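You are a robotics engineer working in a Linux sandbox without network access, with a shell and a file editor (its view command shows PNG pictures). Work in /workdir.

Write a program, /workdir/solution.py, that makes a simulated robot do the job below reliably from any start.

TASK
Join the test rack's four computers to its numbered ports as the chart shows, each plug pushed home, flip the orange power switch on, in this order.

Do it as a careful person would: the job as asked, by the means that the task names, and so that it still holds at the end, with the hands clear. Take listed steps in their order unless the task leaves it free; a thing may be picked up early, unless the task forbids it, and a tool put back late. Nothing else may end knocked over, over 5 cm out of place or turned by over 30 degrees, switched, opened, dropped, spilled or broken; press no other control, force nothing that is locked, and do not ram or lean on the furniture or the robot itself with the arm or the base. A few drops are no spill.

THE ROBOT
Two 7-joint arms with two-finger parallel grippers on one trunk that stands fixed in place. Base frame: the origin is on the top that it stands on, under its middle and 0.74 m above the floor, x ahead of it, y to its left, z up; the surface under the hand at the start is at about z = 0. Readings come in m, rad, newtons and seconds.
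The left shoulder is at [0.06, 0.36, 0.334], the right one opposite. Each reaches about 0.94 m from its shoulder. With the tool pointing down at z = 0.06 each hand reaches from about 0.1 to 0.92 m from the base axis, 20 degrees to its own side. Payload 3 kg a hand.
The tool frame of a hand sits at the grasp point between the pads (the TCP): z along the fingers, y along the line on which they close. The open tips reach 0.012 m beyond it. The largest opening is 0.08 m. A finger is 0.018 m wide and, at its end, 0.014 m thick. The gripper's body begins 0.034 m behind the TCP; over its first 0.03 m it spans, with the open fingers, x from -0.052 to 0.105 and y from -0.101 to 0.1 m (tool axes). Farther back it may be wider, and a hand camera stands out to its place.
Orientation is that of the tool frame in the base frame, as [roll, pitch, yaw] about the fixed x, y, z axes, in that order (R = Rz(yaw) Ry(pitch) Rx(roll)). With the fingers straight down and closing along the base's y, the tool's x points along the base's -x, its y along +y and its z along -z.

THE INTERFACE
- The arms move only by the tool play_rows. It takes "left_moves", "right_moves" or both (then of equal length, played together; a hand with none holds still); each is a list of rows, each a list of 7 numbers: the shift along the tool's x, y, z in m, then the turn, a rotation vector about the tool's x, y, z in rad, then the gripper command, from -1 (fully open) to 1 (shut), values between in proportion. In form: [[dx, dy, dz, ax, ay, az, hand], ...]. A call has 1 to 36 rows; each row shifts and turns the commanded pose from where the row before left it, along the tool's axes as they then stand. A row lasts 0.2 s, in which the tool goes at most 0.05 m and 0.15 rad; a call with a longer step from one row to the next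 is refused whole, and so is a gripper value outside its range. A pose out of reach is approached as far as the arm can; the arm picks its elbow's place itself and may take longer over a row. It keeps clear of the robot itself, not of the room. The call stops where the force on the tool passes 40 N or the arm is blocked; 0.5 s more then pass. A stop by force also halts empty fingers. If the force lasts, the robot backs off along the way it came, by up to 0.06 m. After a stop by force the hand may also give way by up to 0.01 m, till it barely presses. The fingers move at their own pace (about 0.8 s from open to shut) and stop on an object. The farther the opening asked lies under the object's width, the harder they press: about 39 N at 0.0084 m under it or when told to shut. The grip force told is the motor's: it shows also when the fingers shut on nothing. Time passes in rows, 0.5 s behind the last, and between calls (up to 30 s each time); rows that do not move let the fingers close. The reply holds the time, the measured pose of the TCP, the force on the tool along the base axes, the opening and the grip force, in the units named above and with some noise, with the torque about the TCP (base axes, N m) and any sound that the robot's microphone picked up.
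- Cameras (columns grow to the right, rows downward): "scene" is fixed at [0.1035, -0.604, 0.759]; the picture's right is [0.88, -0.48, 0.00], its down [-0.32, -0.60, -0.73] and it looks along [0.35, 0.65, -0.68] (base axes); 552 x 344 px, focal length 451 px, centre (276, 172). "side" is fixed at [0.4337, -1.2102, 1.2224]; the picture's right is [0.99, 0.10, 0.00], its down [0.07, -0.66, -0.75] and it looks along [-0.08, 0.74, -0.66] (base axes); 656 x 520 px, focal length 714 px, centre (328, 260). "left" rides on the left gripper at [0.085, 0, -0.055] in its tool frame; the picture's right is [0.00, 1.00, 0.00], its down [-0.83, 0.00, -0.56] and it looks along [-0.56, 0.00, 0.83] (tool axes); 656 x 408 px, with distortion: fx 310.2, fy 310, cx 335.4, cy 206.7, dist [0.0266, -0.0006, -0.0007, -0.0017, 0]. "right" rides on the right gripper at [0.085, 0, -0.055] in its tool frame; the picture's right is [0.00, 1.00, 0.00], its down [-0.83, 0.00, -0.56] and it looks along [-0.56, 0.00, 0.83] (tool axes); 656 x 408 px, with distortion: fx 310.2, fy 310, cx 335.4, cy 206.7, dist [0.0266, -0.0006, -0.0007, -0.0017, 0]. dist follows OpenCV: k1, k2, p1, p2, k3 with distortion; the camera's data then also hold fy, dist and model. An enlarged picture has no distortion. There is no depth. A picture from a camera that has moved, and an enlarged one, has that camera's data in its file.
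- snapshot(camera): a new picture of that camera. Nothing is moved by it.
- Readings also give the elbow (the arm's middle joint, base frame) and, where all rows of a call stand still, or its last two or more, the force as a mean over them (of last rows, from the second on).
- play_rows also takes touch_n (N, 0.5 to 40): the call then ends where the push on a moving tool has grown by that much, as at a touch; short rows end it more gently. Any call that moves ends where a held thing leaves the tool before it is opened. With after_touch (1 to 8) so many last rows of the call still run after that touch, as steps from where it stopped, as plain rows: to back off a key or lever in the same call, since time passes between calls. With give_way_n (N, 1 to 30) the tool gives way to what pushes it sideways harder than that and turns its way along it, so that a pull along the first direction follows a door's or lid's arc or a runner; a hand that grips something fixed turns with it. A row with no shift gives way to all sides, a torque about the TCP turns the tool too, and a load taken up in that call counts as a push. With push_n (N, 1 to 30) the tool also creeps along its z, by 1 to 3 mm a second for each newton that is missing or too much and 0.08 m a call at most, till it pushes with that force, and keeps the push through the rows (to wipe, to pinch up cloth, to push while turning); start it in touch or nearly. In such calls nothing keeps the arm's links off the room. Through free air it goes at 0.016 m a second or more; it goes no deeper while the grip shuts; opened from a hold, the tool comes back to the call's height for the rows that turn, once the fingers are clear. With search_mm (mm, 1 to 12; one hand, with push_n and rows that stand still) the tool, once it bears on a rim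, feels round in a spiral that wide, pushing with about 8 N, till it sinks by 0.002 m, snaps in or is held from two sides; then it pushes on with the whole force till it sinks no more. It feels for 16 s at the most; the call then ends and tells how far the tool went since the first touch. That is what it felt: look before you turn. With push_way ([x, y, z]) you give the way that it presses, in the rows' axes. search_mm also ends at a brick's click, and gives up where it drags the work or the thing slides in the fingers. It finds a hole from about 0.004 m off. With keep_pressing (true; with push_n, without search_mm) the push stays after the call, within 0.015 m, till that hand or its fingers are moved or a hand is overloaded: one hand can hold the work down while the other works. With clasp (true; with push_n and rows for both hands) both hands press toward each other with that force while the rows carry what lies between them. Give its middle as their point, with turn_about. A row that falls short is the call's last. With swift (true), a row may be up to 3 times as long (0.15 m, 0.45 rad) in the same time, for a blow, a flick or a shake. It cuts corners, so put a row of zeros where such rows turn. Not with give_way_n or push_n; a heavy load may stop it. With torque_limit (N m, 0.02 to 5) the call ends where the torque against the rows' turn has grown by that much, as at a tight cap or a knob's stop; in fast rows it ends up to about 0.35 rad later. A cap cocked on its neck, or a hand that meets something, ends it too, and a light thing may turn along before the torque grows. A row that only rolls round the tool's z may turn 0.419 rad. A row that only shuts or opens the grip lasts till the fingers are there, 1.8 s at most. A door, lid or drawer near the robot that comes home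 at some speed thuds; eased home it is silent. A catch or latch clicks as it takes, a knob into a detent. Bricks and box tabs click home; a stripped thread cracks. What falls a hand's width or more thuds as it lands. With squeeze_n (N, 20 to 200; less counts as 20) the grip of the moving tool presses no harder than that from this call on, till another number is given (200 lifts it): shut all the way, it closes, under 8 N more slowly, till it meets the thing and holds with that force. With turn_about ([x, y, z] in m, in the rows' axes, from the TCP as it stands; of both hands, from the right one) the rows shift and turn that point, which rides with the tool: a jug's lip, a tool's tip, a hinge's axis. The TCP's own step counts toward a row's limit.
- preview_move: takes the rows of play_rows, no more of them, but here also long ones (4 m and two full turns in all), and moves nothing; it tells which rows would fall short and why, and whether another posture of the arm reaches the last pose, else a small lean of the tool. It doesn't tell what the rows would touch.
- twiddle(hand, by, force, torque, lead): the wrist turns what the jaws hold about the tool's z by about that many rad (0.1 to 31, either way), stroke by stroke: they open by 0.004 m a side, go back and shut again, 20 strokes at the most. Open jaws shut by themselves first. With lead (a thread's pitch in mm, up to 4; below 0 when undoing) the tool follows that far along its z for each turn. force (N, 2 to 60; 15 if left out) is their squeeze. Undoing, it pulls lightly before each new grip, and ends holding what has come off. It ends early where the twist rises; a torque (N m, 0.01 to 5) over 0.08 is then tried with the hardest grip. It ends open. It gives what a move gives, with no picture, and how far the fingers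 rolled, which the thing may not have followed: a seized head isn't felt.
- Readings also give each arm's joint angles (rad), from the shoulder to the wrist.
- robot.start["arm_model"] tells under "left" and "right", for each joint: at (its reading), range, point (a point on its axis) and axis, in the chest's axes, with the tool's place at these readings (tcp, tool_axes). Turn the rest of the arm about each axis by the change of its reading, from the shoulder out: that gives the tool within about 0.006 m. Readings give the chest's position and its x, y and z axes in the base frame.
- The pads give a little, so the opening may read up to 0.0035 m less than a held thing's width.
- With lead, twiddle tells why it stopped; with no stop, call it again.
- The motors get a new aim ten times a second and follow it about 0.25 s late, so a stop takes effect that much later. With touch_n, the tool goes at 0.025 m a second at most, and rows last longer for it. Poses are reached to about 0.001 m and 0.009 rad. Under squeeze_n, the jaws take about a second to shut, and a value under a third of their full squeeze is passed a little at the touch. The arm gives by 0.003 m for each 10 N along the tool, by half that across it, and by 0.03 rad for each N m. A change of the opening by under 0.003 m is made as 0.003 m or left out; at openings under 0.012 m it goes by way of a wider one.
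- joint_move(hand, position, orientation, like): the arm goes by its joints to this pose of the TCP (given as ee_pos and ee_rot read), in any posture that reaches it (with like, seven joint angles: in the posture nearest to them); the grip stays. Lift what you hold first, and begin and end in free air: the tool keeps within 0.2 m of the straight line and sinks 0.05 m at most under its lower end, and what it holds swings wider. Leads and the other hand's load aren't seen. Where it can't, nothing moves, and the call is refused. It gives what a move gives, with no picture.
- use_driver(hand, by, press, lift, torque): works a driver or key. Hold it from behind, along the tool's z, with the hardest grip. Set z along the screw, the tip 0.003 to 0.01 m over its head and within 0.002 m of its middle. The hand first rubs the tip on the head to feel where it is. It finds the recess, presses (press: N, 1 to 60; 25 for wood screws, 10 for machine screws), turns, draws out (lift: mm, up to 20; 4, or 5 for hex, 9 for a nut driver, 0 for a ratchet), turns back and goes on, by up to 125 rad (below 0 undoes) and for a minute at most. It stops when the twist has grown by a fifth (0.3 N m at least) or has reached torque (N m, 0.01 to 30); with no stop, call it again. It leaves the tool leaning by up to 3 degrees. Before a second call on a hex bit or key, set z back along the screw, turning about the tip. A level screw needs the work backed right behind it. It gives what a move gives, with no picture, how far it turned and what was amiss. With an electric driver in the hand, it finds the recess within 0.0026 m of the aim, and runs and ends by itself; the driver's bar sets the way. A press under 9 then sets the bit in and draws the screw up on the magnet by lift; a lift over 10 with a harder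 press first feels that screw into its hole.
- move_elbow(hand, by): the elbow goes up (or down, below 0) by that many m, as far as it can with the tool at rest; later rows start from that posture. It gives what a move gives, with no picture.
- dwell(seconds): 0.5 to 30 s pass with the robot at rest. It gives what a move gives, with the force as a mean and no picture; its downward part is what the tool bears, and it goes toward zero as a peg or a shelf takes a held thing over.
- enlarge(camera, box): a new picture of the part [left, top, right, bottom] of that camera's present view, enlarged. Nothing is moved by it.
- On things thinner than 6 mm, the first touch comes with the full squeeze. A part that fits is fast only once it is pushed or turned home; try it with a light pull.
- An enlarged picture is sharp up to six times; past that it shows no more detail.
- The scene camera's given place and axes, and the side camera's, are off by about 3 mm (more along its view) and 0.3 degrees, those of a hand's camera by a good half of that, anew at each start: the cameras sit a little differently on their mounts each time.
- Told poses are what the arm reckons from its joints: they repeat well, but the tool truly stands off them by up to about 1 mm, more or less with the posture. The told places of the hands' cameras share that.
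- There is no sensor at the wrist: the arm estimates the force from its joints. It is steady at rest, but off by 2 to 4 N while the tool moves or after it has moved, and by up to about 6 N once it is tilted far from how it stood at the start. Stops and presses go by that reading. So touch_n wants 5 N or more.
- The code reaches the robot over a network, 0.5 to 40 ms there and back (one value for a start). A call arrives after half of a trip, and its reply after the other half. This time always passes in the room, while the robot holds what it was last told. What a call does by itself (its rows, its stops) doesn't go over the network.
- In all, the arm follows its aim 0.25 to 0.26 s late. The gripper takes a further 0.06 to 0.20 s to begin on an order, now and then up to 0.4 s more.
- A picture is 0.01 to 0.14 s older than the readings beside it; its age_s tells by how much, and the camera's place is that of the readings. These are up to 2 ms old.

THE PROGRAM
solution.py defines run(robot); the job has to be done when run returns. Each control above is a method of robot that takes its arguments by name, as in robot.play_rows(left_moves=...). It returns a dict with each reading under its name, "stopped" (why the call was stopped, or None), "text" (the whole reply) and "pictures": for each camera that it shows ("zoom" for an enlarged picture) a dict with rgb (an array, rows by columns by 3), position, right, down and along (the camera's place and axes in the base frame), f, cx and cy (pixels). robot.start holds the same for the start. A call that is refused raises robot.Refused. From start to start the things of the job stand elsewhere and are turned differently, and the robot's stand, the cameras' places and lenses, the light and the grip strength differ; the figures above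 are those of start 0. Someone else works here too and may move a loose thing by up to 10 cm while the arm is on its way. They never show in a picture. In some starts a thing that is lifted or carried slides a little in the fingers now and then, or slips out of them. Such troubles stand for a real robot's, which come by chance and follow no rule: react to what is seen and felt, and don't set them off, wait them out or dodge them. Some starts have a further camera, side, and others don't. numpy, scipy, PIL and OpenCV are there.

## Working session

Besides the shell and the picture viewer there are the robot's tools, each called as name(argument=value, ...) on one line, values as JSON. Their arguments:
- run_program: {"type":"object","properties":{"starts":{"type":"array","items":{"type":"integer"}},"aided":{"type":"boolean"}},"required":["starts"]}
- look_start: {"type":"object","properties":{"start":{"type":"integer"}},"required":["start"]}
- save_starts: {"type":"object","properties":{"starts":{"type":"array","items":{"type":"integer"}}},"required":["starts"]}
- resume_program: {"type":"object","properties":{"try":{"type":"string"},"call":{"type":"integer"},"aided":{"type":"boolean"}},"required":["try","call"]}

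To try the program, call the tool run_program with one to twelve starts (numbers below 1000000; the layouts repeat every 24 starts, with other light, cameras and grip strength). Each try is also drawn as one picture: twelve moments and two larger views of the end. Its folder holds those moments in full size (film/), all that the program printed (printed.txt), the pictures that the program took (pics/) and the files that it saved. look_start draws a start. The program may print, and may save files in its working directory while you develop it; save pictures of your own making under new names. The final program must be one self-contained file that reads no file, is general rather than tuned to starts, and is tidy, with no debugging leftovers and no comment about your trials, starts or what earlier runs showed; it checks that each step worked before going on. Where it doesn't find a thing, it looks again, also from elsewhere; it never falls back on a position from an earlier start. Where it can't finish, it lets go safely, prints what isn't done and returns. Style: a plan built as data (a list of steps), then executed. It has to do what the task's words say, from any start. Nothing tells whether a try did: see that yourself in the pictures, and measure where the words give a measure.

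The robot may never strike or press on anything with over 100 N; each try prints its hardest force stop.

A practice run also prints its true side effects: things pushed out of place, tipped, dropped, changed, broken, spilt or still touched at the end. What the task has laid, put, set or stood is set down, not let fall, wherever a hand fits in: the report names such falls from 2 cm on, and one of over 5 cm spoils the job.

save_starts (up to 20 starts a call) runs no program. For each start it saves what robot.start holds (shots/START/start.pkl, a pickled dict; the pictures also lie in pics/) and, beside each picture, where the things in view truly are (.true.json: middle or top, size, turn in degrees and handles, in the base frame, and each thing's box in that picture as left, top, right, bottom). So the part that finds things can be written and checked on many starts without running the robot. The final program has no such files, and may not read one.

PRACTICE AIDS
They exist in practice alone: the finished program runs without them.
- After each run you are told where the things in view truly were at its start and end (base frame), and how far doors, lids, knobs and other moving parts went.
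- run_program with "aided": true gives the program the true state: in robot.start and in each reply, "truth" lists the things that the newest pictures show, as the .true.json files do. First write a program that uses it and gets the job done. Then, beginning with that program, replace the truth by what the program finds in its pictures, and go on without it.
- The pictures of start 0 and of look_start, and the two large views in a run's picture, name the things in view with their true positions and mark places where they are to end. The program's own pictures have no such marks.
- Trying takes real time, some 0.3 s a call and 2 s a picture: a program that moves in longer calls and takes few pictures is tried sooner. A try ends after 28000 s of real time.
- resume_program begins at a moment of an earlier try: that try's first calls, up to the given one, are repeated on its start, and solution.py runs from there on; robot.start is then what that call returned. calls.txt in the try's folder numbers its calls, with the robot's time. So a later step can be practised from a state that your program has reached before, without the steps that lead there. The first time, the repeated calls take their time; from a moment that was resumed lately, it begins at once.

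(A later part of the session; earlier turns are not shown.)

```bash
cd /workdir && sed -n 620,1200p solution.py
```

```text
                lines[name] = sorted(ends, key=lambda end: -view.ray(end) @ rack.left)
                break
    if len(lines) < len(LEAD_HUES):
        raise Trouble("the chart's lines are not all in view")
    return dict(sorted(lines.items(), key=lambda line: -view.ray(np.mean(line[1], 0))[2]))


def read_chart(view, rack, labels):
    """For each lead's colour, the jacks (computer, port) whose labels stand at its line's ends."""
    lines = chart_lines(view, rack)
    corners = np.array([[end, row] for row in range(len(lines)) for end in (0, 1)], float)
    ends = np.reshape(list(lines.values()), (-1, 2))
    mapping = cv2.findHomography(corners, ends)[0]
    if mapping is None or abs(cv2.perspectiveTransform(corners[None], mapping)[0] - ends).max() > 6:
        raise Trouble("a part of the chart is hidden")
    tile = np.stack(np.meshgrid(np.linspace(-0.12, 0.12, 96), np.linspace(-0.45, 0.45, 96)), -1)
    pale = paleness(view.rgb)
    columns = [np.array([glyph(sample(pale, cv2.perspectiveTransform(tile + [across, row], mapping)))
                         for row in range(len(lines))]) @ np.transpose(labels) for across in (-0.115, 1.115)]
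    columns.sort(key=lambda likeness: -likeness[:, COMPUTER_JACKS].max(1).sum())
    chosen = []
    for likeness, jacks in zip(columns, (COMPUTER_JACKS, PORT_JACKS)):
        rows, best = linear_sum_assignment(likeness[:, jacks], maximize=True)
        if likeness[:, jacks][rows, best].min() < 0.75:
            raise Trouble("the chart's signs are not clear")
        chosen.append([jacks[n] for n in best])
    return dict(zip(lines, zip(*chosen)))


def plug_points():
    """Points (ahead, left, up) on a plug's coloured part, and ones just off it."""
    ring = np.array([[1, 0], [0.9, 0.9], [0, 1], [-0.9, 0.9], [-1, 0], [-0.9, -0.9], [0, -1], [0.9, -0.9]])
    sections = [(9.3, 6.4, 5.5), (7, 6.5, 5.5), (3, 6.5, 5.5), (-2, 6.5, 5.5), (-7, 6.5, 5.5), (-10.5, 6.4, 5.4),
                (-14, 4.5, 4), (-17, 2.9, 2.9), (-20, 2.5, 2.5), (-23, 2, 2)]
    on = [[ahead, *(point * (wide, high))] for ahead, wide, high in sections for point in ring
          if ahead < 0 or point[1] >= 0]
    off = [[ahead, left, 4] for ahead in (14.5, 16.5, 19, 22) for left in (-5, -1, 1, 5)]
    off += [[ahead, side * left, 0] for ahead, left in ((5, 14), (-5, 14), (-19, 9), (-23, 8)) for side in (1, -1)]
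    return np.array(on) * 1e-3, np.array(off) * 1e-3


ON_PLUG, OFF_PLUG = plug_points()


@dataclass(eq=False)
class Plug:
    """A loose plug, how well it fits the picture, and points of the table on which other leads lie."""
    colour: str
    place: np.ndarray
    heading: float
    score: float = 0.0
    cables: np.ndarray = field(default_factory=NOWHERE.copy)

    @property
    def over_table(self):
        return self.place[2] - PLUG_HEIGHT / 2

    @property
    def hangs(self):
        return self.over_table > 0.008

    def points(self, ahead, left=0.0):
        ahead, left = np.broadcast_arrays(ahead, left)
        return self.place + np.stack([ahead, left, 0 * ahead], -1) @ turn([0, 0, self.heading]).T

    def outline(self, cable=0.01):
        ahead = np.arange(NOSE_TIP, PLUG_TAIL - cable, -0.004)
        half = np.interp(ahead, [PLUG_TAIL, TAPER_END, BOOT_REAR], [0.003, 0.004, PLUG_WIDTH / 2])
        return np.vstack([self.points(ahead, half), self.points(ahead, -half)])

    def finger_room(self, ahead=-0.003, opening=0.025, skew=0.0):
        """Points of the table under fingers that stand open round the plug."""
        along, out = np.reshape(np.meshgrid(np.linspace(-1, 1, 5) * FINGER_HALF_WIDTH,
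                                            opening / 2 + np.linspace(0, FINGER_THICKNESS, 4)), (2, -1))
        hand = replace(self, place=self.points(ahead), heading=self.heading + skew)
        return np.vstack([hand.points(along, out), hand.points(along, -out)])

    def shifted(self, shift):
        return replace(self, place=self.place + shift)

    def swung(self, sideways):
        heading = self.heading + sideways / SWING_RADIUS
        return replace(self, place=self.points(-SWING_RADIUS) + SWING_RADIUS * level(heading), heading=heading)

    def pushed(self, shift):
        """The plug after a push; one from the side swings it at the end of its cable."""
        sideways = shift @ level(self.heading + np.pi / 2)
        if abs(sideways) < 0.6 * np.linalg.norm(shift):
            return self.shifted(shift)
        return self.swung(shift @ shift / sideways)

    def touches(self, points, cable=0.0):
        """Whether the plug, or so much of its cable, is at any of these points."""
        return self.distance(points, cable).min() < PLUG_GAP

    @property
    def covered(self):
        """Whether another lead lies across the plug."""
        ahead, left, _ = ((self.cables - self.place) @ turn([0, 0, self.heading])).T
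        flank = left[(BOOT_REAR < ahead) & (ahead < NOSE_TIP + 0.003) & (abs(abs(left) - 0.009) < 0.003)]
        return np.any(flank > 0) and np.any(flank < 0)

    def beside(self, other):
        """How far the other plug lies to the left, across the mean of both headings."""
        return (other.place - self.place) @ level(self.heading + wrapped(other.heading - self.heading) / 2 + np.pi / 2)

    def overlaps(self, other):
        return np.mean(self.distance(other.points(np.linspace(TAPER_END, BOOT_FRONT, 10))) < 0.002) > 0.25

    def distance(self, points, cable=0.0):
        ahead, left, _ = ((points - self.place) @ turn([0, 0, self.heading])).T
        half = np.interp(ahead, [TAPER_END, BOOT_REAR], [0.004, PLUG_WIDTH / 2])
        return np.maximum(np.maximum(ahead - NOSE_TIP, PLUG_TAIL - cable - ahead), abs(left) - half)


class Sight:
    """What a picture tells about the leads."""

    def __init__(self, view):
        self.view, self.colours = view, colour_maps(view.rgb)
        self.any_lead = np.maximum.reduce(list(self.colours.values()))

    def cover(self, points):
        return self.view.sample(self.any_lead, points)

    def likeness(self, colour, places, axes):
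        """How well a plug of that colour fits the picture at each pose; other leads may cross it."""
        own = self.colours[colour]
        on, off = [self.view.pixels(places[:, None] + points @ np.swapaxes(axes, -1, -2))
                   for points in (ON_PLUG, OFF_PLUG)]
        return (0.4 * sample(own, on) + 0.6 * sample(self.any_lead, on)).mean(1) - 0.6 * sample(own, off).mean(1)

    def fit(self, plug):
        """The best fitting level pose near a plug's."""
        grid = np.stack(np.meshgrid(*[np.linspace(-1, 1, 5)] * 3), -1).reshape(-1, 3)
        for reach in (0.003, 0.0015, 0.0007):
            places, headings = plug.place + reach * grid * [1, 1, 0], plug.heading + 50 * reach * grid[:, 2]
            scores = self.likeness(plug.colour, places, Rotation.from_rotvec(np.outer(headings, UP)).as_matrix())
            best = scores.argmax()
            plug = Plug(plug.colour, places[best], wrapped(headings[best]), scores[best])
        return plug

    def guesses(self, colour, places):
        """Distinct poses at these places that a plug of that colour may have."""
        headings, found = np.linspace(-np.pi, np.pi, 36, endpoint=False), []
        scores = np.array([self.likeness(colour, places, turn(heading * UP)[None]) for heading in headings])
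        while len(found) < 10 and scores.max() > 0.5:
            row, column = np.unravel_index(scores.argmax(), scores.shape)
            found.append(self.fit(Plug(colour, places[column], headings[row])))
            scores[np.outer(abs(wrapped(headings - headings[row])) < 0.8,
                            np.linalg.norm(places - places[column], axis=1) < 0.009)] = 0
        return found

    def plugs(self, rack, seated, expected=()):
        """The loose plugs before the rack; seated maps jacks to colours. Expected poses win a close call."""
        table = rack.point(np.arange(-0.38, 0, 0.001)[:, None], np.arange(-0.3, 0.3, 0.001), PLUG_HEIGHT / 2)
        thickness = cv2.distanceTransform((self.cover(table) > 0.4).astype(np.uint8), cv2.DIST_L2, 5)
        table, thick, found = table[::3, ::3], thickness[::3, ::3] > 3.5, []
        for colour, own in self.colours.items():
            places = table[thick & (self.view.sample(own, table) > 0.3)]
            jacks = [jack for jack in seated if seated[jack] == colour]
            for jack in jacks:
                boot = rack.jack(jack) - 0.018 * rack.inward
                places = places[np.linalg.norm(self.view.on_plane(boot - self.view.place, table[0, 0], UP) - places,
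                                               axis=1) > 0.022]
            guesses = self.guesses(colour, places) if len(places) else []
            refound = [self.fit(plug) for plug in expected if plug.colour == colour]
            guesses += [replace(plug, score=plug.score + 0.08) for plug in refound if plug.score > 0.7]
            groups = [group for count in range(3 - len(jacks)) for group in combinations(guesses, count)
                      if not any(first.overlaps(second) for first, second in combinations(group, 2))]
            found += max(groups, key=lambda group: sum(plug.score - 0.62 for plug in group))
        leads = table[self.cover(table) > 0.5]
        for plug in found:
            itself = (plug.distance(leads, 0.03) < 0.005) & (self.view.sample(self.colours[plug.colour], leads) > 0.3)
            plug.cables = leads[~itself]
        return found

    def lies_on_top(self, first, second):
        """Whether the lead runs unbroken from one of its plugs to the other, so that none lies across it."""
        lead = np.pad(self.colours[first.colour] > 0.3, 1, constant_values=True)
        parts = cv2.connectedComponents(lead.astype(np.uint8))[1][1:-1, 1:-1]
        (left, top), (right, bottom) = self.view.pixels([first.place, second.place]).round().astype(int)
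        return parts[top, left] == parts[bottom, right] > 0

    def along_cable(self, plug):
        """Places and headings of a plug's cable on the table, as far as it can be followed."""
        place, heading = np.r_[plug.points(PLUG_TAIL)[:2], CABLE_RADIUS], plug.heading
        for _ in range(14):
            headings = heading + np.linspace(-0.7, 0.7, 29)
            ways = place - np.linspace(0.004, 0.02, 9)[:, None, None] * [level(angle) for angle in headings]
            scores = self.view.sample(self.colours[plug.colour], ways).mean(0)
            if scores.max() < 0.4:
                return
            heading = np.average(headings, weights=scores > 0.9 * scores.max())
            place = place - 0.01 * level(heading)
            hold = Plug(plug.colour, place, heading)
            yield replace(hold, cables=plug.cables[hold.distance(plug.cables, 0.03) > 0])

    def standing_out(self, colour, rack, jack):
        """How far the boot of the plug in a jack is from the rack's face, seen from above; None if there is none."""
        depths = np.arange(-0.02, 0.003, 0.0001)
        top = rack.point(depths[:, None], JACK_SIDEWAYS[jack] + np.linspace(-0.004, 0.004, 9), JACK_HEIGHT + 0.005)
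        length = 0.0001 * np.cumsum((self.view.sample(self.colours[colour], top) + self.cover(top)).mean(1) - 1)
        return -depths[length.argmax()] if length.max() > 0.009 else None


def fit_in_space(plug, sights):
    """The pose, on the table or over it, that fits all pictures best; the plug was seen in the first one."""
    sight_line = sights[0].view.place - plug.place
    shifts = 0.003 * np.reshape(np.mgrid[-8:9, -8:9, :20], (3, -1)).T
    places = plug.place + shifts * [1, 1, 0] + shifts[:, 2:] * sight_line / sight_line[2]
    own = sum(sight.view.sample(cv2.GaussianBlur(sight.colours[plug.colour], (0, 0), 3), places) for sight in sights)
    places = places[np.argsort(-own)[:150]]
    turns = list(product(np.linspace(-np.pi, np.pi, 48, endpoint=False), np.linspace(-0.8, 0.8, 7)))
    scores = np.mean([[sight.likeness(plug.colour, places, axes[None]) for sight in sights]
                      for axes in Rotation.from_euler("ZY", turns).as_matrix()], 1)
    row, column = np.unravel_index(scores.argmax(), scores.shape)
    return replace(plug, place=places[column], heading=turns[row][0], score=scores.max())


def shows_gold(view, middle, axes):
    """Whether the picture has the warm colour of contacts on a plug's nose."""
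    nose = view.flatten(view.rgb, middle + axes @ CONTACTS, axes[:, 1], axes[:, 0], (88, 24), 2.5e-4)
    red, _, blue = cv2.split(cv2.GaussianBlur(nose.astype(np.float32), (0, 0), 2))
    warmth = (red - blue) / (red + blue + 10)
    warmth -= np.percentile(warmth, 30)
    return np.mean((0.04 < warmth) & (warmth < 0.35)) > 0.07


def spot_contacts(view, near):
    """Middle of a held plug's eight gold contacts and their length in pixels; or None."""
    red, _, blue = cv2.split(cv2.GaussianBlur(view.rgb.astype(np.float32), (0, 0), 0.8))
    pitch = CONTACT_PITCH * view.focal[0] / ((near - view.place) @ view.axes[2])
    stripes = np.gradient(red - blue, axis=1)
    half = np.array([9, 16]) * pitch
    (left, top), (right, bottom) = np.maximum(0, view.pixels(near) + [-half, half]).astype(int)
    window = np.clip(stripes[top:bottom, left:right], -12, 12)
    columns, rows = np.meshgrid(*[np.arange(-int(reach * pitch), int(reach * pitch) + 1) for reach in (5, 2.2)])
    if np.any(np.less(window.shape, np.add(columns.shape, 3))):
        return None
    length = abs(np.diff(view.pixels([near, near + CONTACT_LENGTH * level(0)])[:, 1]))

    def match(spacing, slope):
        across, down = columns / spacing, rows - slope * columns
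        pattern = np.sin(2 * np.pi * across) * (abs(across) < 4) * np.clip(length / 2 - abs(down) + 0.5, 0, 1)
        return best_match(cv2.matchTemplate(window, pattern.astype(np.float32), cv2.TM_CCOEFF_NORMED))

    shape = max(product(pitch * np.linspace(0.88, 1.12, 9), (-0.12, 0, 0.12)), key=lambda values: match(*values)[0])
    simplex = shape + np.diag([0.02 * pitch, 0.05, 0])[:, :2]
    spacing, slope = minimize(lambda values: -match(*values)[0], shape, method="Nelder-Mead",
                              options=dict(initial_simplex=simplex, xatol=0.005, fatol=1e-4)).x
    score, where = match(spacing, slope)
    if score < 0.6 or where is None:
        return None
    middle = where + [left + columns.max(), top + rows.max()]
    across, down = np.meshgrid(np.arange(-4, 4, 0.125) * spacing, np.arange(-4.5 * pitch, 4.5 * pitch, 0.1))
    patch = sample(stripes, middle + np.stack([across, down + slope * across], -1))
    strength = abs(patch @ np.exp(2j * np.pi * across[0] / spacing))
    striped = down[strength > strength.max() / 2, 0]
    middle[1] += striped.mean()
    first, last = [view.ray(middle + side * spacing * np.array([1, slope])) for side in (-0.5, 0.5)]
    return view.place + CONTACT_PITCH / np.linalg.norm(last - first) * view.ray(middle), 0.1 * len(striped)


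def held_plug(view, colour, middle, axes):
    """Middle and axes (ahead, left, up) of a held plug, near the given ones; None if its contacts do not show."""
< truncated lines 267-286 >
..., 0.11, SWITCH_TOP]), ([0.14, -1, -1], [1, 1, 0.38]),
                 ([-1, -1, -1], [1, -0.33, 0.055]), ([-1, 0.33, -1], [1, 1, 0.055])]
        for jack in seated:
            sideways = JACK_SIDEWAYS[jack]
            boxes += [([-0.036, sideways - 0.007, -1], [0, sideways + 0.007, JACK_HEIGHT + 0.006]),
                      ([-0.06, sideways - 0.007, -1], [0, sideways + 0.007, JACK_HEIGHT - 0.01])]
        if not known:
            boxes.append(([-1, -1, -1], [1, 1, 0.12]))
        self.low, self.high = np.swapaxes(boxes, 0, 1)

    def clearance(self, place, axes, opening):
        """Least distance from the hand to the boxes, and from its body to what lies on the table."""
        points = self.rack.local(place + np.vstack([HAND_BODY, finger_points(opening)]) @ axes.T)
        boxes = np.maximum(self.low - points[:, None], points[:, None] - self.high).max(2).min()
        return min(boxes, points[:len(HAND_BODY), 2].min() - PLUG_HEIGHT)


@dataclass
class Grasp:
    """How the hand takes a plug: its turn against the plug's heading, its lean, and the fingers' place."""
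    skew: float
    tilt: float
    roll: float
    ahead: float
    opening: float
    camera_ahead: bool

    @property
    def serves_to_plug_in(self):
        """The nose stands free of the fingers, and the camera sees its contacts."""
        return self.ahead < 0.005 and (self.camera_ahead or self.tilt - 30 * self.ahead < 0.36)

    def axes(self, heading, roll=0.0):
        return tool_axes(heading, self.tilt, roll) @ turn(np.pi * self.camera_ahead * UP)

    def pose(self, plug):
        axes = self.axes(plug.heading + self.skew, self.roll)
        tips = (finger_points(self.opening) @ axes.T)[:, 2].min()
        height = plug.over_table + max(0.0165, 0.002 - tips)
        return plug.points(self.ahead) * [1, 1, 0] + height * UP - 0.008 * axes[:, 2] * [1, 1, 0], axes

    def margins(self, plug, others, room):
        """How far the fingers stay from other plugs, and the hand from the room."""
        fingers = plug.finger_room(self.ahead, self.opening, self.skew)
        return (min((other.distance(fingers).min() for other in others if other is not plug), default=1.0),
                room.clearance(*self.pose(plug), self.opening))

    def snags(self, plug):
        """How many points of other leads lie where the fingers come down and close."""
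        ahead, left, _ = abs((plug.cables - plug.points(self.ahead)) @ turn([0, 0, plug.heading + self.skew])).T
        return np.sum((ahead < FINGER_HALF_WIDTH + 0.001) & (left < self.opening / 2 + 0.008))

    def penalty(self, plug, others, room):
        """Grows for a leaning or turned hand and for fingers near other leads; infinite if it cannot be."""
        gap, clear = self.margins(plug, others, room)
        if gap < 0.002 or clear < 0.003:
            return np.inf
        return (16 * self.skew ** 2 + 4 * (self.tilt - 0.1) ** 2 + 4 * abs(self.roll) + 0.7 * self.camera_ahead
                + 100 * abs(self.ahead + 0.003) + 100 * max(0, 0.025 - self.opening)
                + 300 * max(0, PLUG_GAP - gap) + 200 * max(0, 0.006 - clear) + min(4, 0.3 * self.snags(plug)))


GRASPS = [Grasp(skew, tilt, roll, ahead, opening + 0.02 * abs(skew), camera_ahead)
          for skew in (0, 0.2, -0.2, 0.4, -0.4) for tilt in (0.05, 0.25, 0.45) for roll in (0, 0.12, -0.12)
          for ahead in (-0.003, -0.007, 0.0, 0.009, 0.02) for opening in (0.025, 0.021)
          for camera_ahead in (False, True) if ahead < 0.005 or (abs(skew) < 0.3 and tilt < 0.3)]


def possible_grasps(plug, plugs, room):
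    """(penalty, grasp) of all grasps for which there is room, the best first."""
    near = [other for other in plugs if other is not plug and np.linalg.norm(other.place - plug.place) < 0.07]
    plug = replace(plug, cables=plug.cables[plug.distance(plug.cables) < 0.04])
    rated = [(grasp.penalty(plug, near, room), grasp) for grasp in GRASPS]
    return sorted((item for item in rated if item[0] < np.inf), key=lambda item: item[0])


def least_penalty(plug, plugs, room, to_plug_in=False):
    return min((penalty for penalty, grasp in possible_grasps(plug, plugs, room)
                if grasp.serves_to_plug_in or not to_plug_in), default=np.inf)


def near_rack(plug, room):
    """Whether the hand is too wide to take the plug where it lies, even with nothing else about."""
    return least_penalty(replace(plug, cables=NOWHERE), [], room) > EASY_GRASP


def open_spot(plug, plugs, rack):
    """A place before the middle of the rack, far from other plugs, at which to turn a plug over."""
    def merit(spot):
        gaps = [other.distance(spot, 0.05) for other in plugs if other is not plug]
        return min([0.05, *gaps]) - 0.1 * np.linalg.norm(spot - plug.place)

    spots = [rack.point(depth, sideways, 0) for depth in (-0.125, -0.15) for sideways in np.linspace(-0.1, 0.06, 9)]
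    return max((spot for spot in spots if -0.03 < spot[1] < 0.11), key=merit)


def rolled_pose(spot, heading, grasp, roll, gap):
    """Pose of a hand over a spot, rolled so, with its body that far from the table."""
    axes = grasp.axes(heading, roll)
    return np.r_[spot[:2], gap - (HAND_BODY @ axes.T)[:, 2].min()], axes


@dataclass
class Stroke:
    """The shut fingers are set down behind a plug, or on it where they do not fit, and drawn back."""
    first: tuple
    last: tuple
    on_top: bool
    swept: np.ndarray


@dataclass
class Move:
    """What may be done with a loose plug, at a cost: it stays, is carried, or is pushed by a stroke."""
    cost: float
    plug: Plug
    result: Plug
    stroke: Stroke = None

    @property
    def stays(self):
        return self.result is self.plug


def within_reach(plug, rack):
    depth, sideways, _ = rack.local(plug.place)
    return WORK_DEPTHS[0] < depth < WORK_DEPTHS[1] and abs(sideways) < 0.22 and np.hypot(*plug.place[:2]) > 0.16


def carries(plug, rack, penalty):
    """Short carries. Swings leave the rest of a lead where it is; a pull along the cable drags it."""
    for sideways, ahead in product(0.008 * np.arange(-15, 16), 0.012 * np.arange(-3, 8)):
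        swung = plug.swung(sideways)
        result = swung.shifted(ahead * level(swung.heading) - plug.over_table * UP)
        if within_reach(result, rack) and np.hypot(sideways, ahead) > 0.01:
            yield Move(0.04 + 0.02 * penalty + abs(sideways) + 2.5 * abs(ahead), plug, result)


def edge_pose(point, height, heading, tilt):
    """Pose of the shut hand whose fingers' lowest edge lies over that point."""
    axes = tool_axes(heading, tilt)
    return np.r_[point[:2], height] - axes @ [FINGER_HALF_WIDTH, 0, FINGER_TIP], axes


def under_tips(edge, heading, plugs, travel=0.0):
    """The plugs that the shut fingers meet, as they stand with their edge there and are drawn back."""
    ahead, left = np.meshgrid(np.arange(2 * FINGER_HALF_WIDTH, -travel - 0.001, -0.003),
                              np.linspace(-1, 1, 7) * FINGER_THICKNESS)
    tips = edge + ahead[..., None] * level(heading) + left[..., None] * level(heading + np.pi / 2)
    return [plug for plug in plugs if plug.distance(tips).min() < 0.002]


def footholds(plug, heading, others, room):
    """(cost, edge, gap, height, tilt) of places for the shut fingers behind a plug, or else behind its cable."""
    frame = turn([0, 0, heading])
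    for back, lane in ((0.002, 0), *product([0.002], (0.009, -0.009, 0.016, -0.016)), (0.04, 0), (0.06, 0)):
        middle, height = plug.points(-back) + lane * frame[:, 1], 0.007 if back < 0.03 else 0.001
        outline = (plug.outline(back + 0.01) - middle) @ frame
        behind = outline[abs(outline[:, 1]) < FINGER_THICKNESS + 0.002, 0].max()
        for lack, tilt in product((0, 0.0015, 0.003, 0.005, 0.008, 0.011, 0.014), (0.1, 0.3, 0.5)):
            gap = 0.004 + 0.005 * tilt - lack
            edge = middle + (behind + gap) * frame[:, 0]
            if ((lack < 0.004 or tilt > 0.2) and room.clearance(*edge_pose(edge, height, heading, tilt), 0) > 0.002
                    and not under_tips(edge, heading, others)):
                cost = abs(lane) + 3 * back + 15 * lack + 0.05 * len(under_tips(edge, heading, others, 0.04))
                yield cost, edge, gap, height, tilt
                break


def pushes(plug, plugs, room):
    """The strokes that bring a plug to a place within the hand's reach."""
    others = [other for other in plugs if other is not plug and np.linalg.norm(other.place - plug.place) < 0.15]
    for heading in (plug.heading, *(room.rack.heading + 0.2 * np.arange(-15, 16))):
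        back, across = -level(heading), np.outer([-0.01, 0, 0.01], level(heading + np.pi / 2))
        lengths = [length for length in np.arange(0.018, 0.15, 0.007)
                   if within_reach(plug.pushed(length * back), room.rack)][:9]
        holds = list(footholds(plug, heading, others, room)) if lengths else []
        if not holds:
            continue
        cost, edge, gap, height, tilt = min(holds, key=lambda hold: hold[0])
        cost += 0.04 + 0.2 * np.cos(heading - plug.heading) ** 2 + 0.02 * wrapped(heading - room.rack.heading) ** 2
        for length in lengths:
            swept = np.vstack([np.vstack([plug.pushed(part * back).points(np.linspace(0.02, -0.06, 5)),
                                          edge + part * back + across]) for part in np.linspace(0.01, length, 7)])
            last = edge_pose(edge + (length + gap) * back, min(height, 0.005), heading, max(0.1, tilt - 7 * length))
            yield Move(cost + length, plug, plug.pushed(length * back),
                       Stroke(edge_pose(edge, height, heading, tilt), last, gap < 0.004, swept))


def seen_from(plugs, groups):
    """How far each point of each group lies ahead of each plug, and how far to its left."""
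    places, aheads = np.transpose([(complex(*plug.place[:2]), np.exp(1j * plug.heading)) for plug in plugs])
    local = (np.asarray(groups) @ [1, 1j, 0] - places[:, None, None]) / aheads[:, None, None]
    return local.real, local.imag


def relations(firsts, seconds):
    """For each pair of plugs: how much the second crowds the first, how near to the first the cables cross,
    and how far the second lies to the first one's left."""
    ahead, left = seen_from(firsts, [plug.points(np.arange(0.0165, -0.14, -0.01)) for plug in seconds])
    crowding = np.maximum(np.minimum(0.022 - abs(ahead + 0.003), 0.042 - abs(left)),
                          np.minimum(0.04 - abs(ahead), 0.024 - abs(left)))
    crossing = ((abs(left) < np.where(abs(ahead) < 0.015, 0.022, 0.008))
                * np.interp(ahead, [-0.14, -0.03, 0.024, 0.03], [0, 0.15, 0.15, 0]))
    return np.array([1250 * np.clip(crowding[..., :4].max(2), 0, 0.015) ** 2, crossing.max(2), left[..., 2]])


def in_the_way(firsts, seconds):
    """For each pair of moves, whether the first one's plug lies and remains on the way of the second one's stroke."""
    pushing = [n for n, move in enumerate(seconds) if move.stroke]
    met = np.zeros((len(firsts) + 1, len(seconds)), bool)
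    if pushing:
        ahead, left = seen_from([firsts[0].plug, *(move.result for move in firsts)],
                                [seconds[n].stroke.swept for n in pushing])
        half = np.interp(ahead, [-0.09, -0.02, 0.024, 0.032], [0.004, 0.013, 0.013, 0], left=0)
        met[:, pushing] = np.any(abs(left) < half, axis=2)
    return met[0] & met[1:]


def clashes(firsts, seconds, needed=None):
    """For each pair of moves of two plugs, what it costs that they hinder each other or change places."""
    first, second = firsts[0].plug, seconds[0].plug
    results = [move.result for move in firsts], [move.result for move in seconds]
    (_, crossed, order), (crowding, crossing, new_order) = [
        relations(*pair) + (relations(*pair[::-1]).T * [1, 1, -1]).transpose(2, 0, 1)
        for pair in (([first], [second]), results)]
    untouched = np.outer([move.stays for move in firsts], [move.stays for move in seconds])
    alongside = np.cos(first.heading - second.heading) > 0 and np.linalg.norm(first.place - second.place) < 0.1
    return (crowding * (~untouched | (needed in (first, second))) + np.maximum(0, crossing - crossed)
            + (0.6 if first.colour == second.colour else 0.2) * alongside * (order * new_order < 0)
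            + 0.3 * (in_the_way(firsts, seconds) | in_the_way(seconds, firsts).T))


def next_move(options, needed):
    """Choose for each plug the move that fits best with the others; returns the one to make first, or None."""
    chosen, totals = np.zeros((1, 0), int), np.zeros(1)
    for own in options:
        costs = totals[:, None] + [move.cost for move in own]
        for other, column in zip(options, chosen.T):
            used, where = np.unique(column, return_inverse=True)
            costs += clashes([other[n] for n in used], own, needed)[where]
        rows, columns = np.unravel_index(np.argsort(costs, axis=None)[:1500], costs.shape)
        chosen, totals = np.c_[chosen[rows], columns], costs[rows, columns]

    def turn_of(move):
        hindered = sum(clashes([move], own[:1]).item() for own in options if own[0].plug is not move.plug)
        return 3 * hindered + move.plug.place[0]

    return min((own[n] for own, n in zip(options, chosen[0]) if n), key=turn_of, default=None)


class Job:
    """What is known of the bench, and the steps that work on it."""

    def __init__(self, robot):
        readings = dict(robot.start)
        self.arms = [Arm(robot, readings, side) for side in ("right", "left")]
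        self.arm, self.rack, self.sight = self.arms[0], None, None
        self.wiring, self.seated = {}, {}
        self.set_down_at, self.roll_sense = None, {}
        self.failures = 0

    @property
    def room(self):
        if self.rack is None:
            return Room(Rack(np.array([0.38, 0.0, 0.0]), 0.0), known=False)
        return Room(self.rack, self.seated)

    def use(self, arm):
        if arm is not self.arm:
            self.park()
            self.arm = arm

    def park(self, arm=None):
        arm = arm or self.arm
        arm.travel(np.array([0.45, 0.36 * arm.linkage.sign, 0.5]), tool_axes(0), self.room)

    def get_ready(self):
        """Lift both hands over the chart, behind which the fingers may hang, and only then draw them back."""
        for arm in self.arms:
            arm.line(np.r_[arm.place[:2], max(arm.place[2], 0.44)])
            arm.line(np.r_[0.44, arm.place[1:]], step=0.04)
            arm.calibrate()
        self.park(self.arms[1])

    # Looking

    def locate_rack(self):
        """Search for the rack, then measure it from both sides and from the middle."""
        arm, self.rack = self.arm, None
        for sideways in (0.05, 0.15, -0.05, 0.25):
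            arm.travel(np.array([0.29, sideways, 0.17]), tool_axes(0, 0.25), self.room)
            view = arm.look()
            self.rack = find_rack(view)
            if self.rack:
                break
```

```bash
cd /workdir && sed -n 1200,1500p solution.py
```

```text
                break
        else:
            raise Trouble("the rack's jacks are not to be seen")
        shots = [((arm.place, arm.axes), self.rack.spot_jacks(view))]
        for depth, sideways, height in ((-0.1, 0.14, 0.125), (-0.1, -0.14, 0.125), (-0.14, 0, 0.2)):
            self.face_rack(depth, sideways, height)
            shots.append(((arm.place, arm.axes), self.rack.spot_jacks(arm.look())))
        self.rack = fit_rack(self.rack, arm.camera, shots)

    def face_rack(self, depth, sideways, height):
        self.arm.travel(self.rack.point(depth, sideways, height), tool_axes(self.rack.heading, 0.25), self.room)
        self.arm.set_opening(0.08)

    def read_wiring(self):
        """Read the rack's labels and find them at the ends of the chart's lines; list short links first."""
        arm, rack, labels = self.arm, self.rack, []
        self.face_rack(-0.125, 0, 0.17 + 0.01 * self.failures)
        for jacks in JACK_GROUPS:
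            view = arm.look_closer(rack.point(0, JACK_SIDEWAYS[list(jacks)].mean(), 0.058), 240)
            labels += [rack_label(view, rack, jack) for jack in jacks]
        sideways, height = ((-0.04, 0.45), (-0.12, 0.47), (0.04, 0.47), (-0.04, 0.5))[self.failures % 4]
        arm.travel(rack.point(-0.055, sideways, height), tool_axes(rack.heading, 0.35), self.room)
        wiring = read_chart(arm.look(), rack, labels)
        self.wiring = dict(sorted(wiring.items(), key=lambda lead: np.ptp(JACK_SIDEWAYS[list(lead[1])])))

    def look_down(self, depth, sideways):
        self.arm.travel(self.rack.point(depth, sideways, 0.27), tool_axes(self.rack.heading, -0.42), self.room)
        self.arm.set_opening(0.08)
        return Sight(self.arm.look())

    def loose_plugs(self, colours):
        """Look down on the table, from several places if need be, till the loose plugs of those colours show."""
        wanted = sum(2 - list(self.seated.values()).count(colour) for colour in colours)
        best = (-1, None, [])
        self.let_go()
        for lookout in np.roll(LOOKOUTS, -self.failures, 0):
            sight = self.look_down(*lookout)
            plugs = sight.plugs(self.rack, self.seated)
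            best = max(best, (sum(plug.colour in colours for plug in plugs), sight, plugs), key=lambda item: item[0])
            if best[0] >= wanted:
                break
        _, self.sight, plugs = best
        return sorted(plugs, key=lambda plug: -self.rack.local(plug.place)[0])

    def check_height(self, plug):
        """Look at a plug from both sides, and correct its pose if it hangs on a lead, off the table."""
        fitted = fit_in_space(plug, [self.sight, *(self.look_down(*lookout) for lookout in LOOKOUTS[1:3])])
        if fitted.hangs and fitted.score > 0.7:
            plug.place, plug.heading = fitted.place, fitted.heading

    # Moving loose plugs

    def make_room(self):
        """Draw away the plugs that lie so near the rack that the hand cannot take them."""
        for _ in range(20):
            plugs = self.loose_plugs(self.wiring)
            near = [plug for plug in plugs if near_rack(plug, self.room)]
            if not near:
                return
            if not self.tidy(plugs, dict.fromkeys(near, 1.0)):
                raise Trouble(f"the fingers cannot get at a {near[0].colour} plug")

    def tidy(self, plugs, burdens, needed=None, keep_clear=NOWHERE):
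        """Make one move toward a better order; burdens tell what it costs to leave a plug. Tells whether it did."""
        options = [[Move(burdens.get(plug, 0), plug, plug), *self.moves(plug, plugs, keep_clear)] for plug in plugs]
        for _ in range(12):
            move = next_move(options, needed)
            if move is None:
                break
            if self.push(move.stroke) if move.stroke else self.carry(move.plug, move.result, plugs):
                return True
            for other in options[plugs.index(move.plug)][1:]:
                other.cost += (np.linalg.norm(other.result.place - move.result.place) < 0.025
                               and bool(other.stroke) == bool(move.stroke))
        return False

    def moves(self, plug, plugs, keep_clear):
        """The ways to move a plug; barred places, those points, loops to come, the arms and cables cost more."""
        room, leads, plain = self.room, list(self.wiring.values()), GRASPS[0]
        penalty, shoulders = least_penalty(plug, plugs, room), [arm.linkage.shoulder for arm in self.arms]
        awkward = penalty > (HARD_GRASP if plug.hangs else EASY_GRASP) or np.hypot(*plug.place[:2]) < 0.15
        moves = [*(carries(plug, self.rack, penalty) if penalty < np.inf else ()),
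                 *(pushes(plug, plugs, room) if awkward else ())]
        loops = np.vstack([NOWHERE, *map(self.rack.loop_area, leads[:leads.index(self.wiring[plug.colour])])])
        cables = plug.cables[np.min([other.distance(plug.cables, 0.12) for other in plugs], 0) > 0.006]
        for move in moves:
            move.cost += (0.4 * (room.clearance(*plain.pose(move.result), plain.opening) < 0.008)
                          + 0.45 * move.result.touches(keep_clear) + 0.02 * move.result.touches(loops)
                          + 5 * max(0, 0.245 - level_gap(shoulders, move.result.place))
                          + min(0.08, 0.005 * np.sum(move.result.distance(cables) < 0.014)))
        return [move for move in moves if all(np.linalg.norm(move.result.place - self.rack.jack(jack)) < LEAD_SPAN
                                              for jack in self.wiring[plug.colour] if jack in self.seated)]

    def easiest(self, first, last, penalty, arms=None, limit=np.inf):
        """(cost, arm, postures) of the easiest way from one pose to another; none over the limit is sought."""
        ways = []
        for arm in arms or self.arms:
            extra = penalty + 2 * (arm.side == "left") + 0.5 * (arm is not self.arm)
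            cost, postures = arm.linkage.chain(first, last, limit - extra)
            ways.append((cost + extra, arm, postures))
        return min(ways, key=lambda way: way[0])

    def push(self, stroke):
        """Make a stroke with the hand either way round; tells whether an arm can."""
        ways = []
        for spin in (0, np.pi):
            first, last = [(place, axes @ turn(spin * UP)) for place, axes in (stroke.first, stroke.last)]
            if min(self.room.clearance(*pose, 0) for pose in (first, last)) > 0.001:
                ways.append((*self.easiest(first, last, spin / 4), replace(stroke, first=first, last=last)))
        cost, arm, postures, stroke = min(ways, key=lambda way: way[0], default=[np.inf] * 4)
        if cost < HARDEST_WAY:
            self.use(arm)
            self.draw_back(stroke, postures[0])
        return cost < HARDEST_WAY

    def draw_back(self, stroke, posture):
        arm, (first, axes), (last, last_axes) = self.arm, stroke.first, stroke.last
        back = (last - first) * [1, 1, 0] / np.linalg.norm((last - first)[:2])
        arm.set_opening(0)
        arm.travel(raised(first + 0.02 * back), axes, self.room, like=posture)
        if not (arm.lower(first + 0.014 * UP) and arm.lower(first)):
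            if not stroke.on_top or arm.place[2] > first[2] + 0.012:
                raise Trouble("something is in the fingers' way")
            arm.line(arm.aim - 0.002 * UP)
            last, last_axes = arm.aim + 0.024 * back, axes
        arm.line(last, last_axes, step=0.005, touch_n=15)
        against_taut_lead = np.linalg.norm(arm.force[:2]) > 7
        if against_taut_lead:
            arm.line(first + 0.004 * UP, axes, step=0.005, touch_n=15)
        else:
            arm.line(arm.aim - 0.004 * back + 0.004 * UP)
        arm.line(raised(arm.aim))

    def carry(self, plug, goal, plugs):
        """Carry a plug low over the table; tells whether an arm can."""
        way = self.best_way(plug, plugs, lambda grasp: grasp.pose(goal), limit=HARDEST_WAY)
        if way:
            self.take(plug, *way, lift=0.02)
            place, axes = self.set_down_at = way[2].pose(goal)
            self.arm.line(place + (plug.over_table + 0.02) * UP, axes, step=0.005, touch_n=8)
            self.set_down(np.r_[self.arm.aim[:2], place[2]])
        return bool(way)

    def tow(self, plug, plugs):
        """Pinch a plug's cable clear of other leads, and draw the plug from the rack by it; tells whether it did."""
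        distance = self.rack.local(plug.place)[0] - WORK_DEPTHS[1] + 0.01
        holds = self.sight.along_cable(plug) if distance > 0.02 else ()
        for hold in sorted(holds, key=lambda hold: -min(0.025, level_gap(hold.cables, hold.place))):
            goal = hold.shifted(0.004 * UP - distance * self.rack.inward)
            way = self.best_way(hold, plugs, lambda grasp: None if grasp.roll else grasp.pose(goal),
                                limit=HARDEST_WAY / 2)
            if way:
                self.reach_over(hold, *way)
                self.close_on(hold, way[2])
                self.arm.line(way[2].pose(goal)[0], step=0.005, touch_n=8)
                self.set_down(self.arm.aim)
                return True
        return False

    def best_way(self, plug, plugs, goal, arms=None, limit=np.inf):
        """The easiest way to take a plug to the pose that goal gives for a grasp: (arm, postures, grasp) or None."""
        def search(grasps, limit):
            best, tried = None, set()
            for penalty, grasp in grasps:
                kind, last = (grasp.skew, grasp.tilt, grasp.roll, grasp.camera_ahead), goal(grasp)
                if penalty + 0.8 < limit and kind not in tried and last is not None:
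                    tried.add(kind)
                    cost, arm, postures = self.easiest(grasp.pose(plug), last, penalty, arms, limit - 0.3)
                    if cost < limit:
                        best, limit = (arm, postures, grasp), cost
            return best

        possible = possible_grasps(plug, plugs, self.room)
        other_view = [item for item in possible if item[1].camera_ahead and self.failures % 2]
        return search(other_view, min(limit, HARDEST_WAY)) or search(possible, limit)

    def reach_over(self, plug, arm, postures, grasp):
        self.use(arm)
        place, axes = grasp.pose(plug)
        arm.set_opening(grasp.opening)
        arm.travel(raised(place), axes, self.room, like=postures[0])

    def close_on(self, plug, grasp):
        arm, (place, axes) = self.arm, grasp.pose(plug)
        if not (arm.lower(place + 0.03 * UP, axes) and arm.lower(place)):
            raise Trouble(f"something is in the fingers' way at the {plug.colour} plug")
        self.set_down_at = arm.place - max(0, plug.over_table) * UP, axes
        arm.set_opening(0)

    def take(self, plug, arm, postures, grasp, lift=0.058):
        """Grip a plug by its sides, slip it from under any lead, and lift it."""
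        self.reach_over(plug, arm, postures, grasp)
        seen = plug if plug.hangs else self.look_again(plug, grasp)
        self.close_on(seen, grasp)
        place, axes = grasp.pose(seen)
        if seen.covered and lift > 0.03:
            arm.line(place + 0.004 * UP)
            ways_back = [arm.aim - length * level(seen.heading) for length in (0.04, 0.03, 0.02)]
            back = next((end for end in ways_back if self.room.clearance(end, axes, PLUG_WIDTH) > 0.002), arm.aim)
            arm.line(back, step=0.005, touch_n=8)
        arm.line(np.r_[arm.aim[:2], place[2] + lift], step=0.012)
        if not 0.006 < arm.opening < 0.019:
            raise Trouble(f"the {plug.colour} plug is not held well")

    def look_again(self, plug, grasp):
        """The plug as it shows from close above, where it still lies so that this grasp has room."""
        plugs = Sight(self.arm.look()).plugs(self.rack, self.seated, [plug])
        seen = next((other for other in plugs if other.colour == plug.colour
                     and np.linalg.norm(other.place - plug.place) < 0.008
                     and abs(wrapped(other.heading - plug.heading)) < 0.3), None)
        if seen is None or min(grasp.margins(seen, [other for other in plugs if other.score > 0.85], self.room)) < 0:
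            raise Trouble(f"the {plug.colour} plug does not lie as it was seen")
        return seen

    def set_down(self, place):
        arm = self.arm
        arm.lower(place)
        self.set_down_at = None
        arm.set_opening(arm.opening + 0.008)
        arm.line(arm.aim + 0.014 * UP)
        arm.set_opening(0.036)

    def let_go(self):
        """Set a held plug down on its place, or open fingers that lost it and may hook a lead; lift the hand."""
        arm = self.arm
        if self.set_down_at is not None and arm.opening > 0.002:
            place, axes = self.set_down_at
            arm.line(raised(arm.aim), step=0.01)
            try:
                arm.travel(raised(place), axes, self.room, slack=0.015)
            except Trouble:
                depth, sideways, _ = self.rack.local(arm.aim)
                place = self.rack.point(min(depth, WORK_DEPTHS[1]), sideways, place[2])
                arm.line(raised(place))
            self.set_down(place)
        elif self.set_down_at is not None:
            arm.set_opening(0.018)
        self.set_down_at = None
        if arm.place[2] < CARRY_HEIGHT - 0.003:
            arm.line(raised(arm.aim), step=0.01)

    # Plugging in

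    def hand_at(self, jack, grasp, depth, height):
        return self.rack.point(depth, JACK_SIDEWAYS[jack], height), grasp.axes(self.rack.heading)

    def end_for(self, colour, jack, plugs):
        """The loose plug that can go to a jack without crossing its lead's other end."""
        own = [plug for plug in plugs if plug.colour == colour]
        if not own:
            raise Trouble(f"no loose {colour} plug is to be seen")
        return own[-1] if (own[0].beside(own[-1]) > 0) == (jack == min(self.wiring[colour])) else own[0]

    def way_to(self, jack, plug, plugs, limit):
        return self.best_way(plug, plugs, limit=limit, goal=lambda grasp: (
            (*self.hand_at(jack, grasp, -0.015, 0.058), (STAND_OFF - 0.015) * self.rack.inward)
            if grasp.serves_to_plug_in else None))

    def choose_plug(self, colour, jack):
        """The plug for a jack, all loose plugs and the way to bring it there; moves what hinders that."""
        closes = colour in self.seated.values() and not self.failures
        loop = self.rack.loop_area(self.wiring[colour]) if closes else NOWHERE
        for count in range(8):
            plugs = self.loose_plugs([colour])
            plug = self.end_for(colour, jack, plugs)
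            stubborn = self.failures > 1 and count == 0
            if stubborn:
                self.check_height(plug)
            way = self.way_to(jack, plug, plugs, HARDEST_WAY + 2 * count)
            if not way and self.failures and count == 0 and self.tow(plug, plugs):
                continue
            burdens = {other: near_rack(other, self.room) or 0.4 * (other is not plug and other.touches(loop))
                       for other in plugs if count + self.failures < 3}
            cramped = not way or least_penalty(plug, plugs, self.room, True) > 2 + count
            if stubborn or not way:
                burdens[plug] = 0.5 + near_rack(plug, self.room)
            elif cramped:
                burdens[plug] = 0.04 * min(10, least_penalty(plug, [], self.room, True))
            if (cramped or any(burdens.values())) and self.tidy(plugs, burdens, plug if cramped else None, loop):
                continue
            if cramped and count < 3 and self.tow(plug, plugs):
                continue
            way = way or self.way_to(jack, plug, plugs, np.inf)
            if not way:
                break
            return plug, plugs, way
        raise Trouble(f"the hand cannot take a {colour} plug")

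    def plug_in_early(self, colour, jack):
        """Plug in an end that lies ready, unless that disturbs other leads or bars the way to a plug."""
        plugs = self.loose_plugs(self.wiring)
        own, plug = [plug for plug in plugs if plug.colour == colour], self.end_for(colour, jack, plugs)
        room, lane = Room(self.rack, [*self.seated, jack]), self.rack.jack(jack) - 0.05 * self.rack.inward
        barred = any(other.distance(lane) < 0.03 or not any(move.cost < 0.25 for move in pushes(other, [], room))
                     for other in plugs if other is not plug and near_rack(other, room))
        if len(own) == 2 and self.sight.lies_on_top(*own) and not barred and not self.failures:
            way = self.way_to(jack, plug, plugs, limit=4.5)
            if way:
                self.bring(jack, plug, plugs, way)

    def plug_in(self, colour, jack):
```

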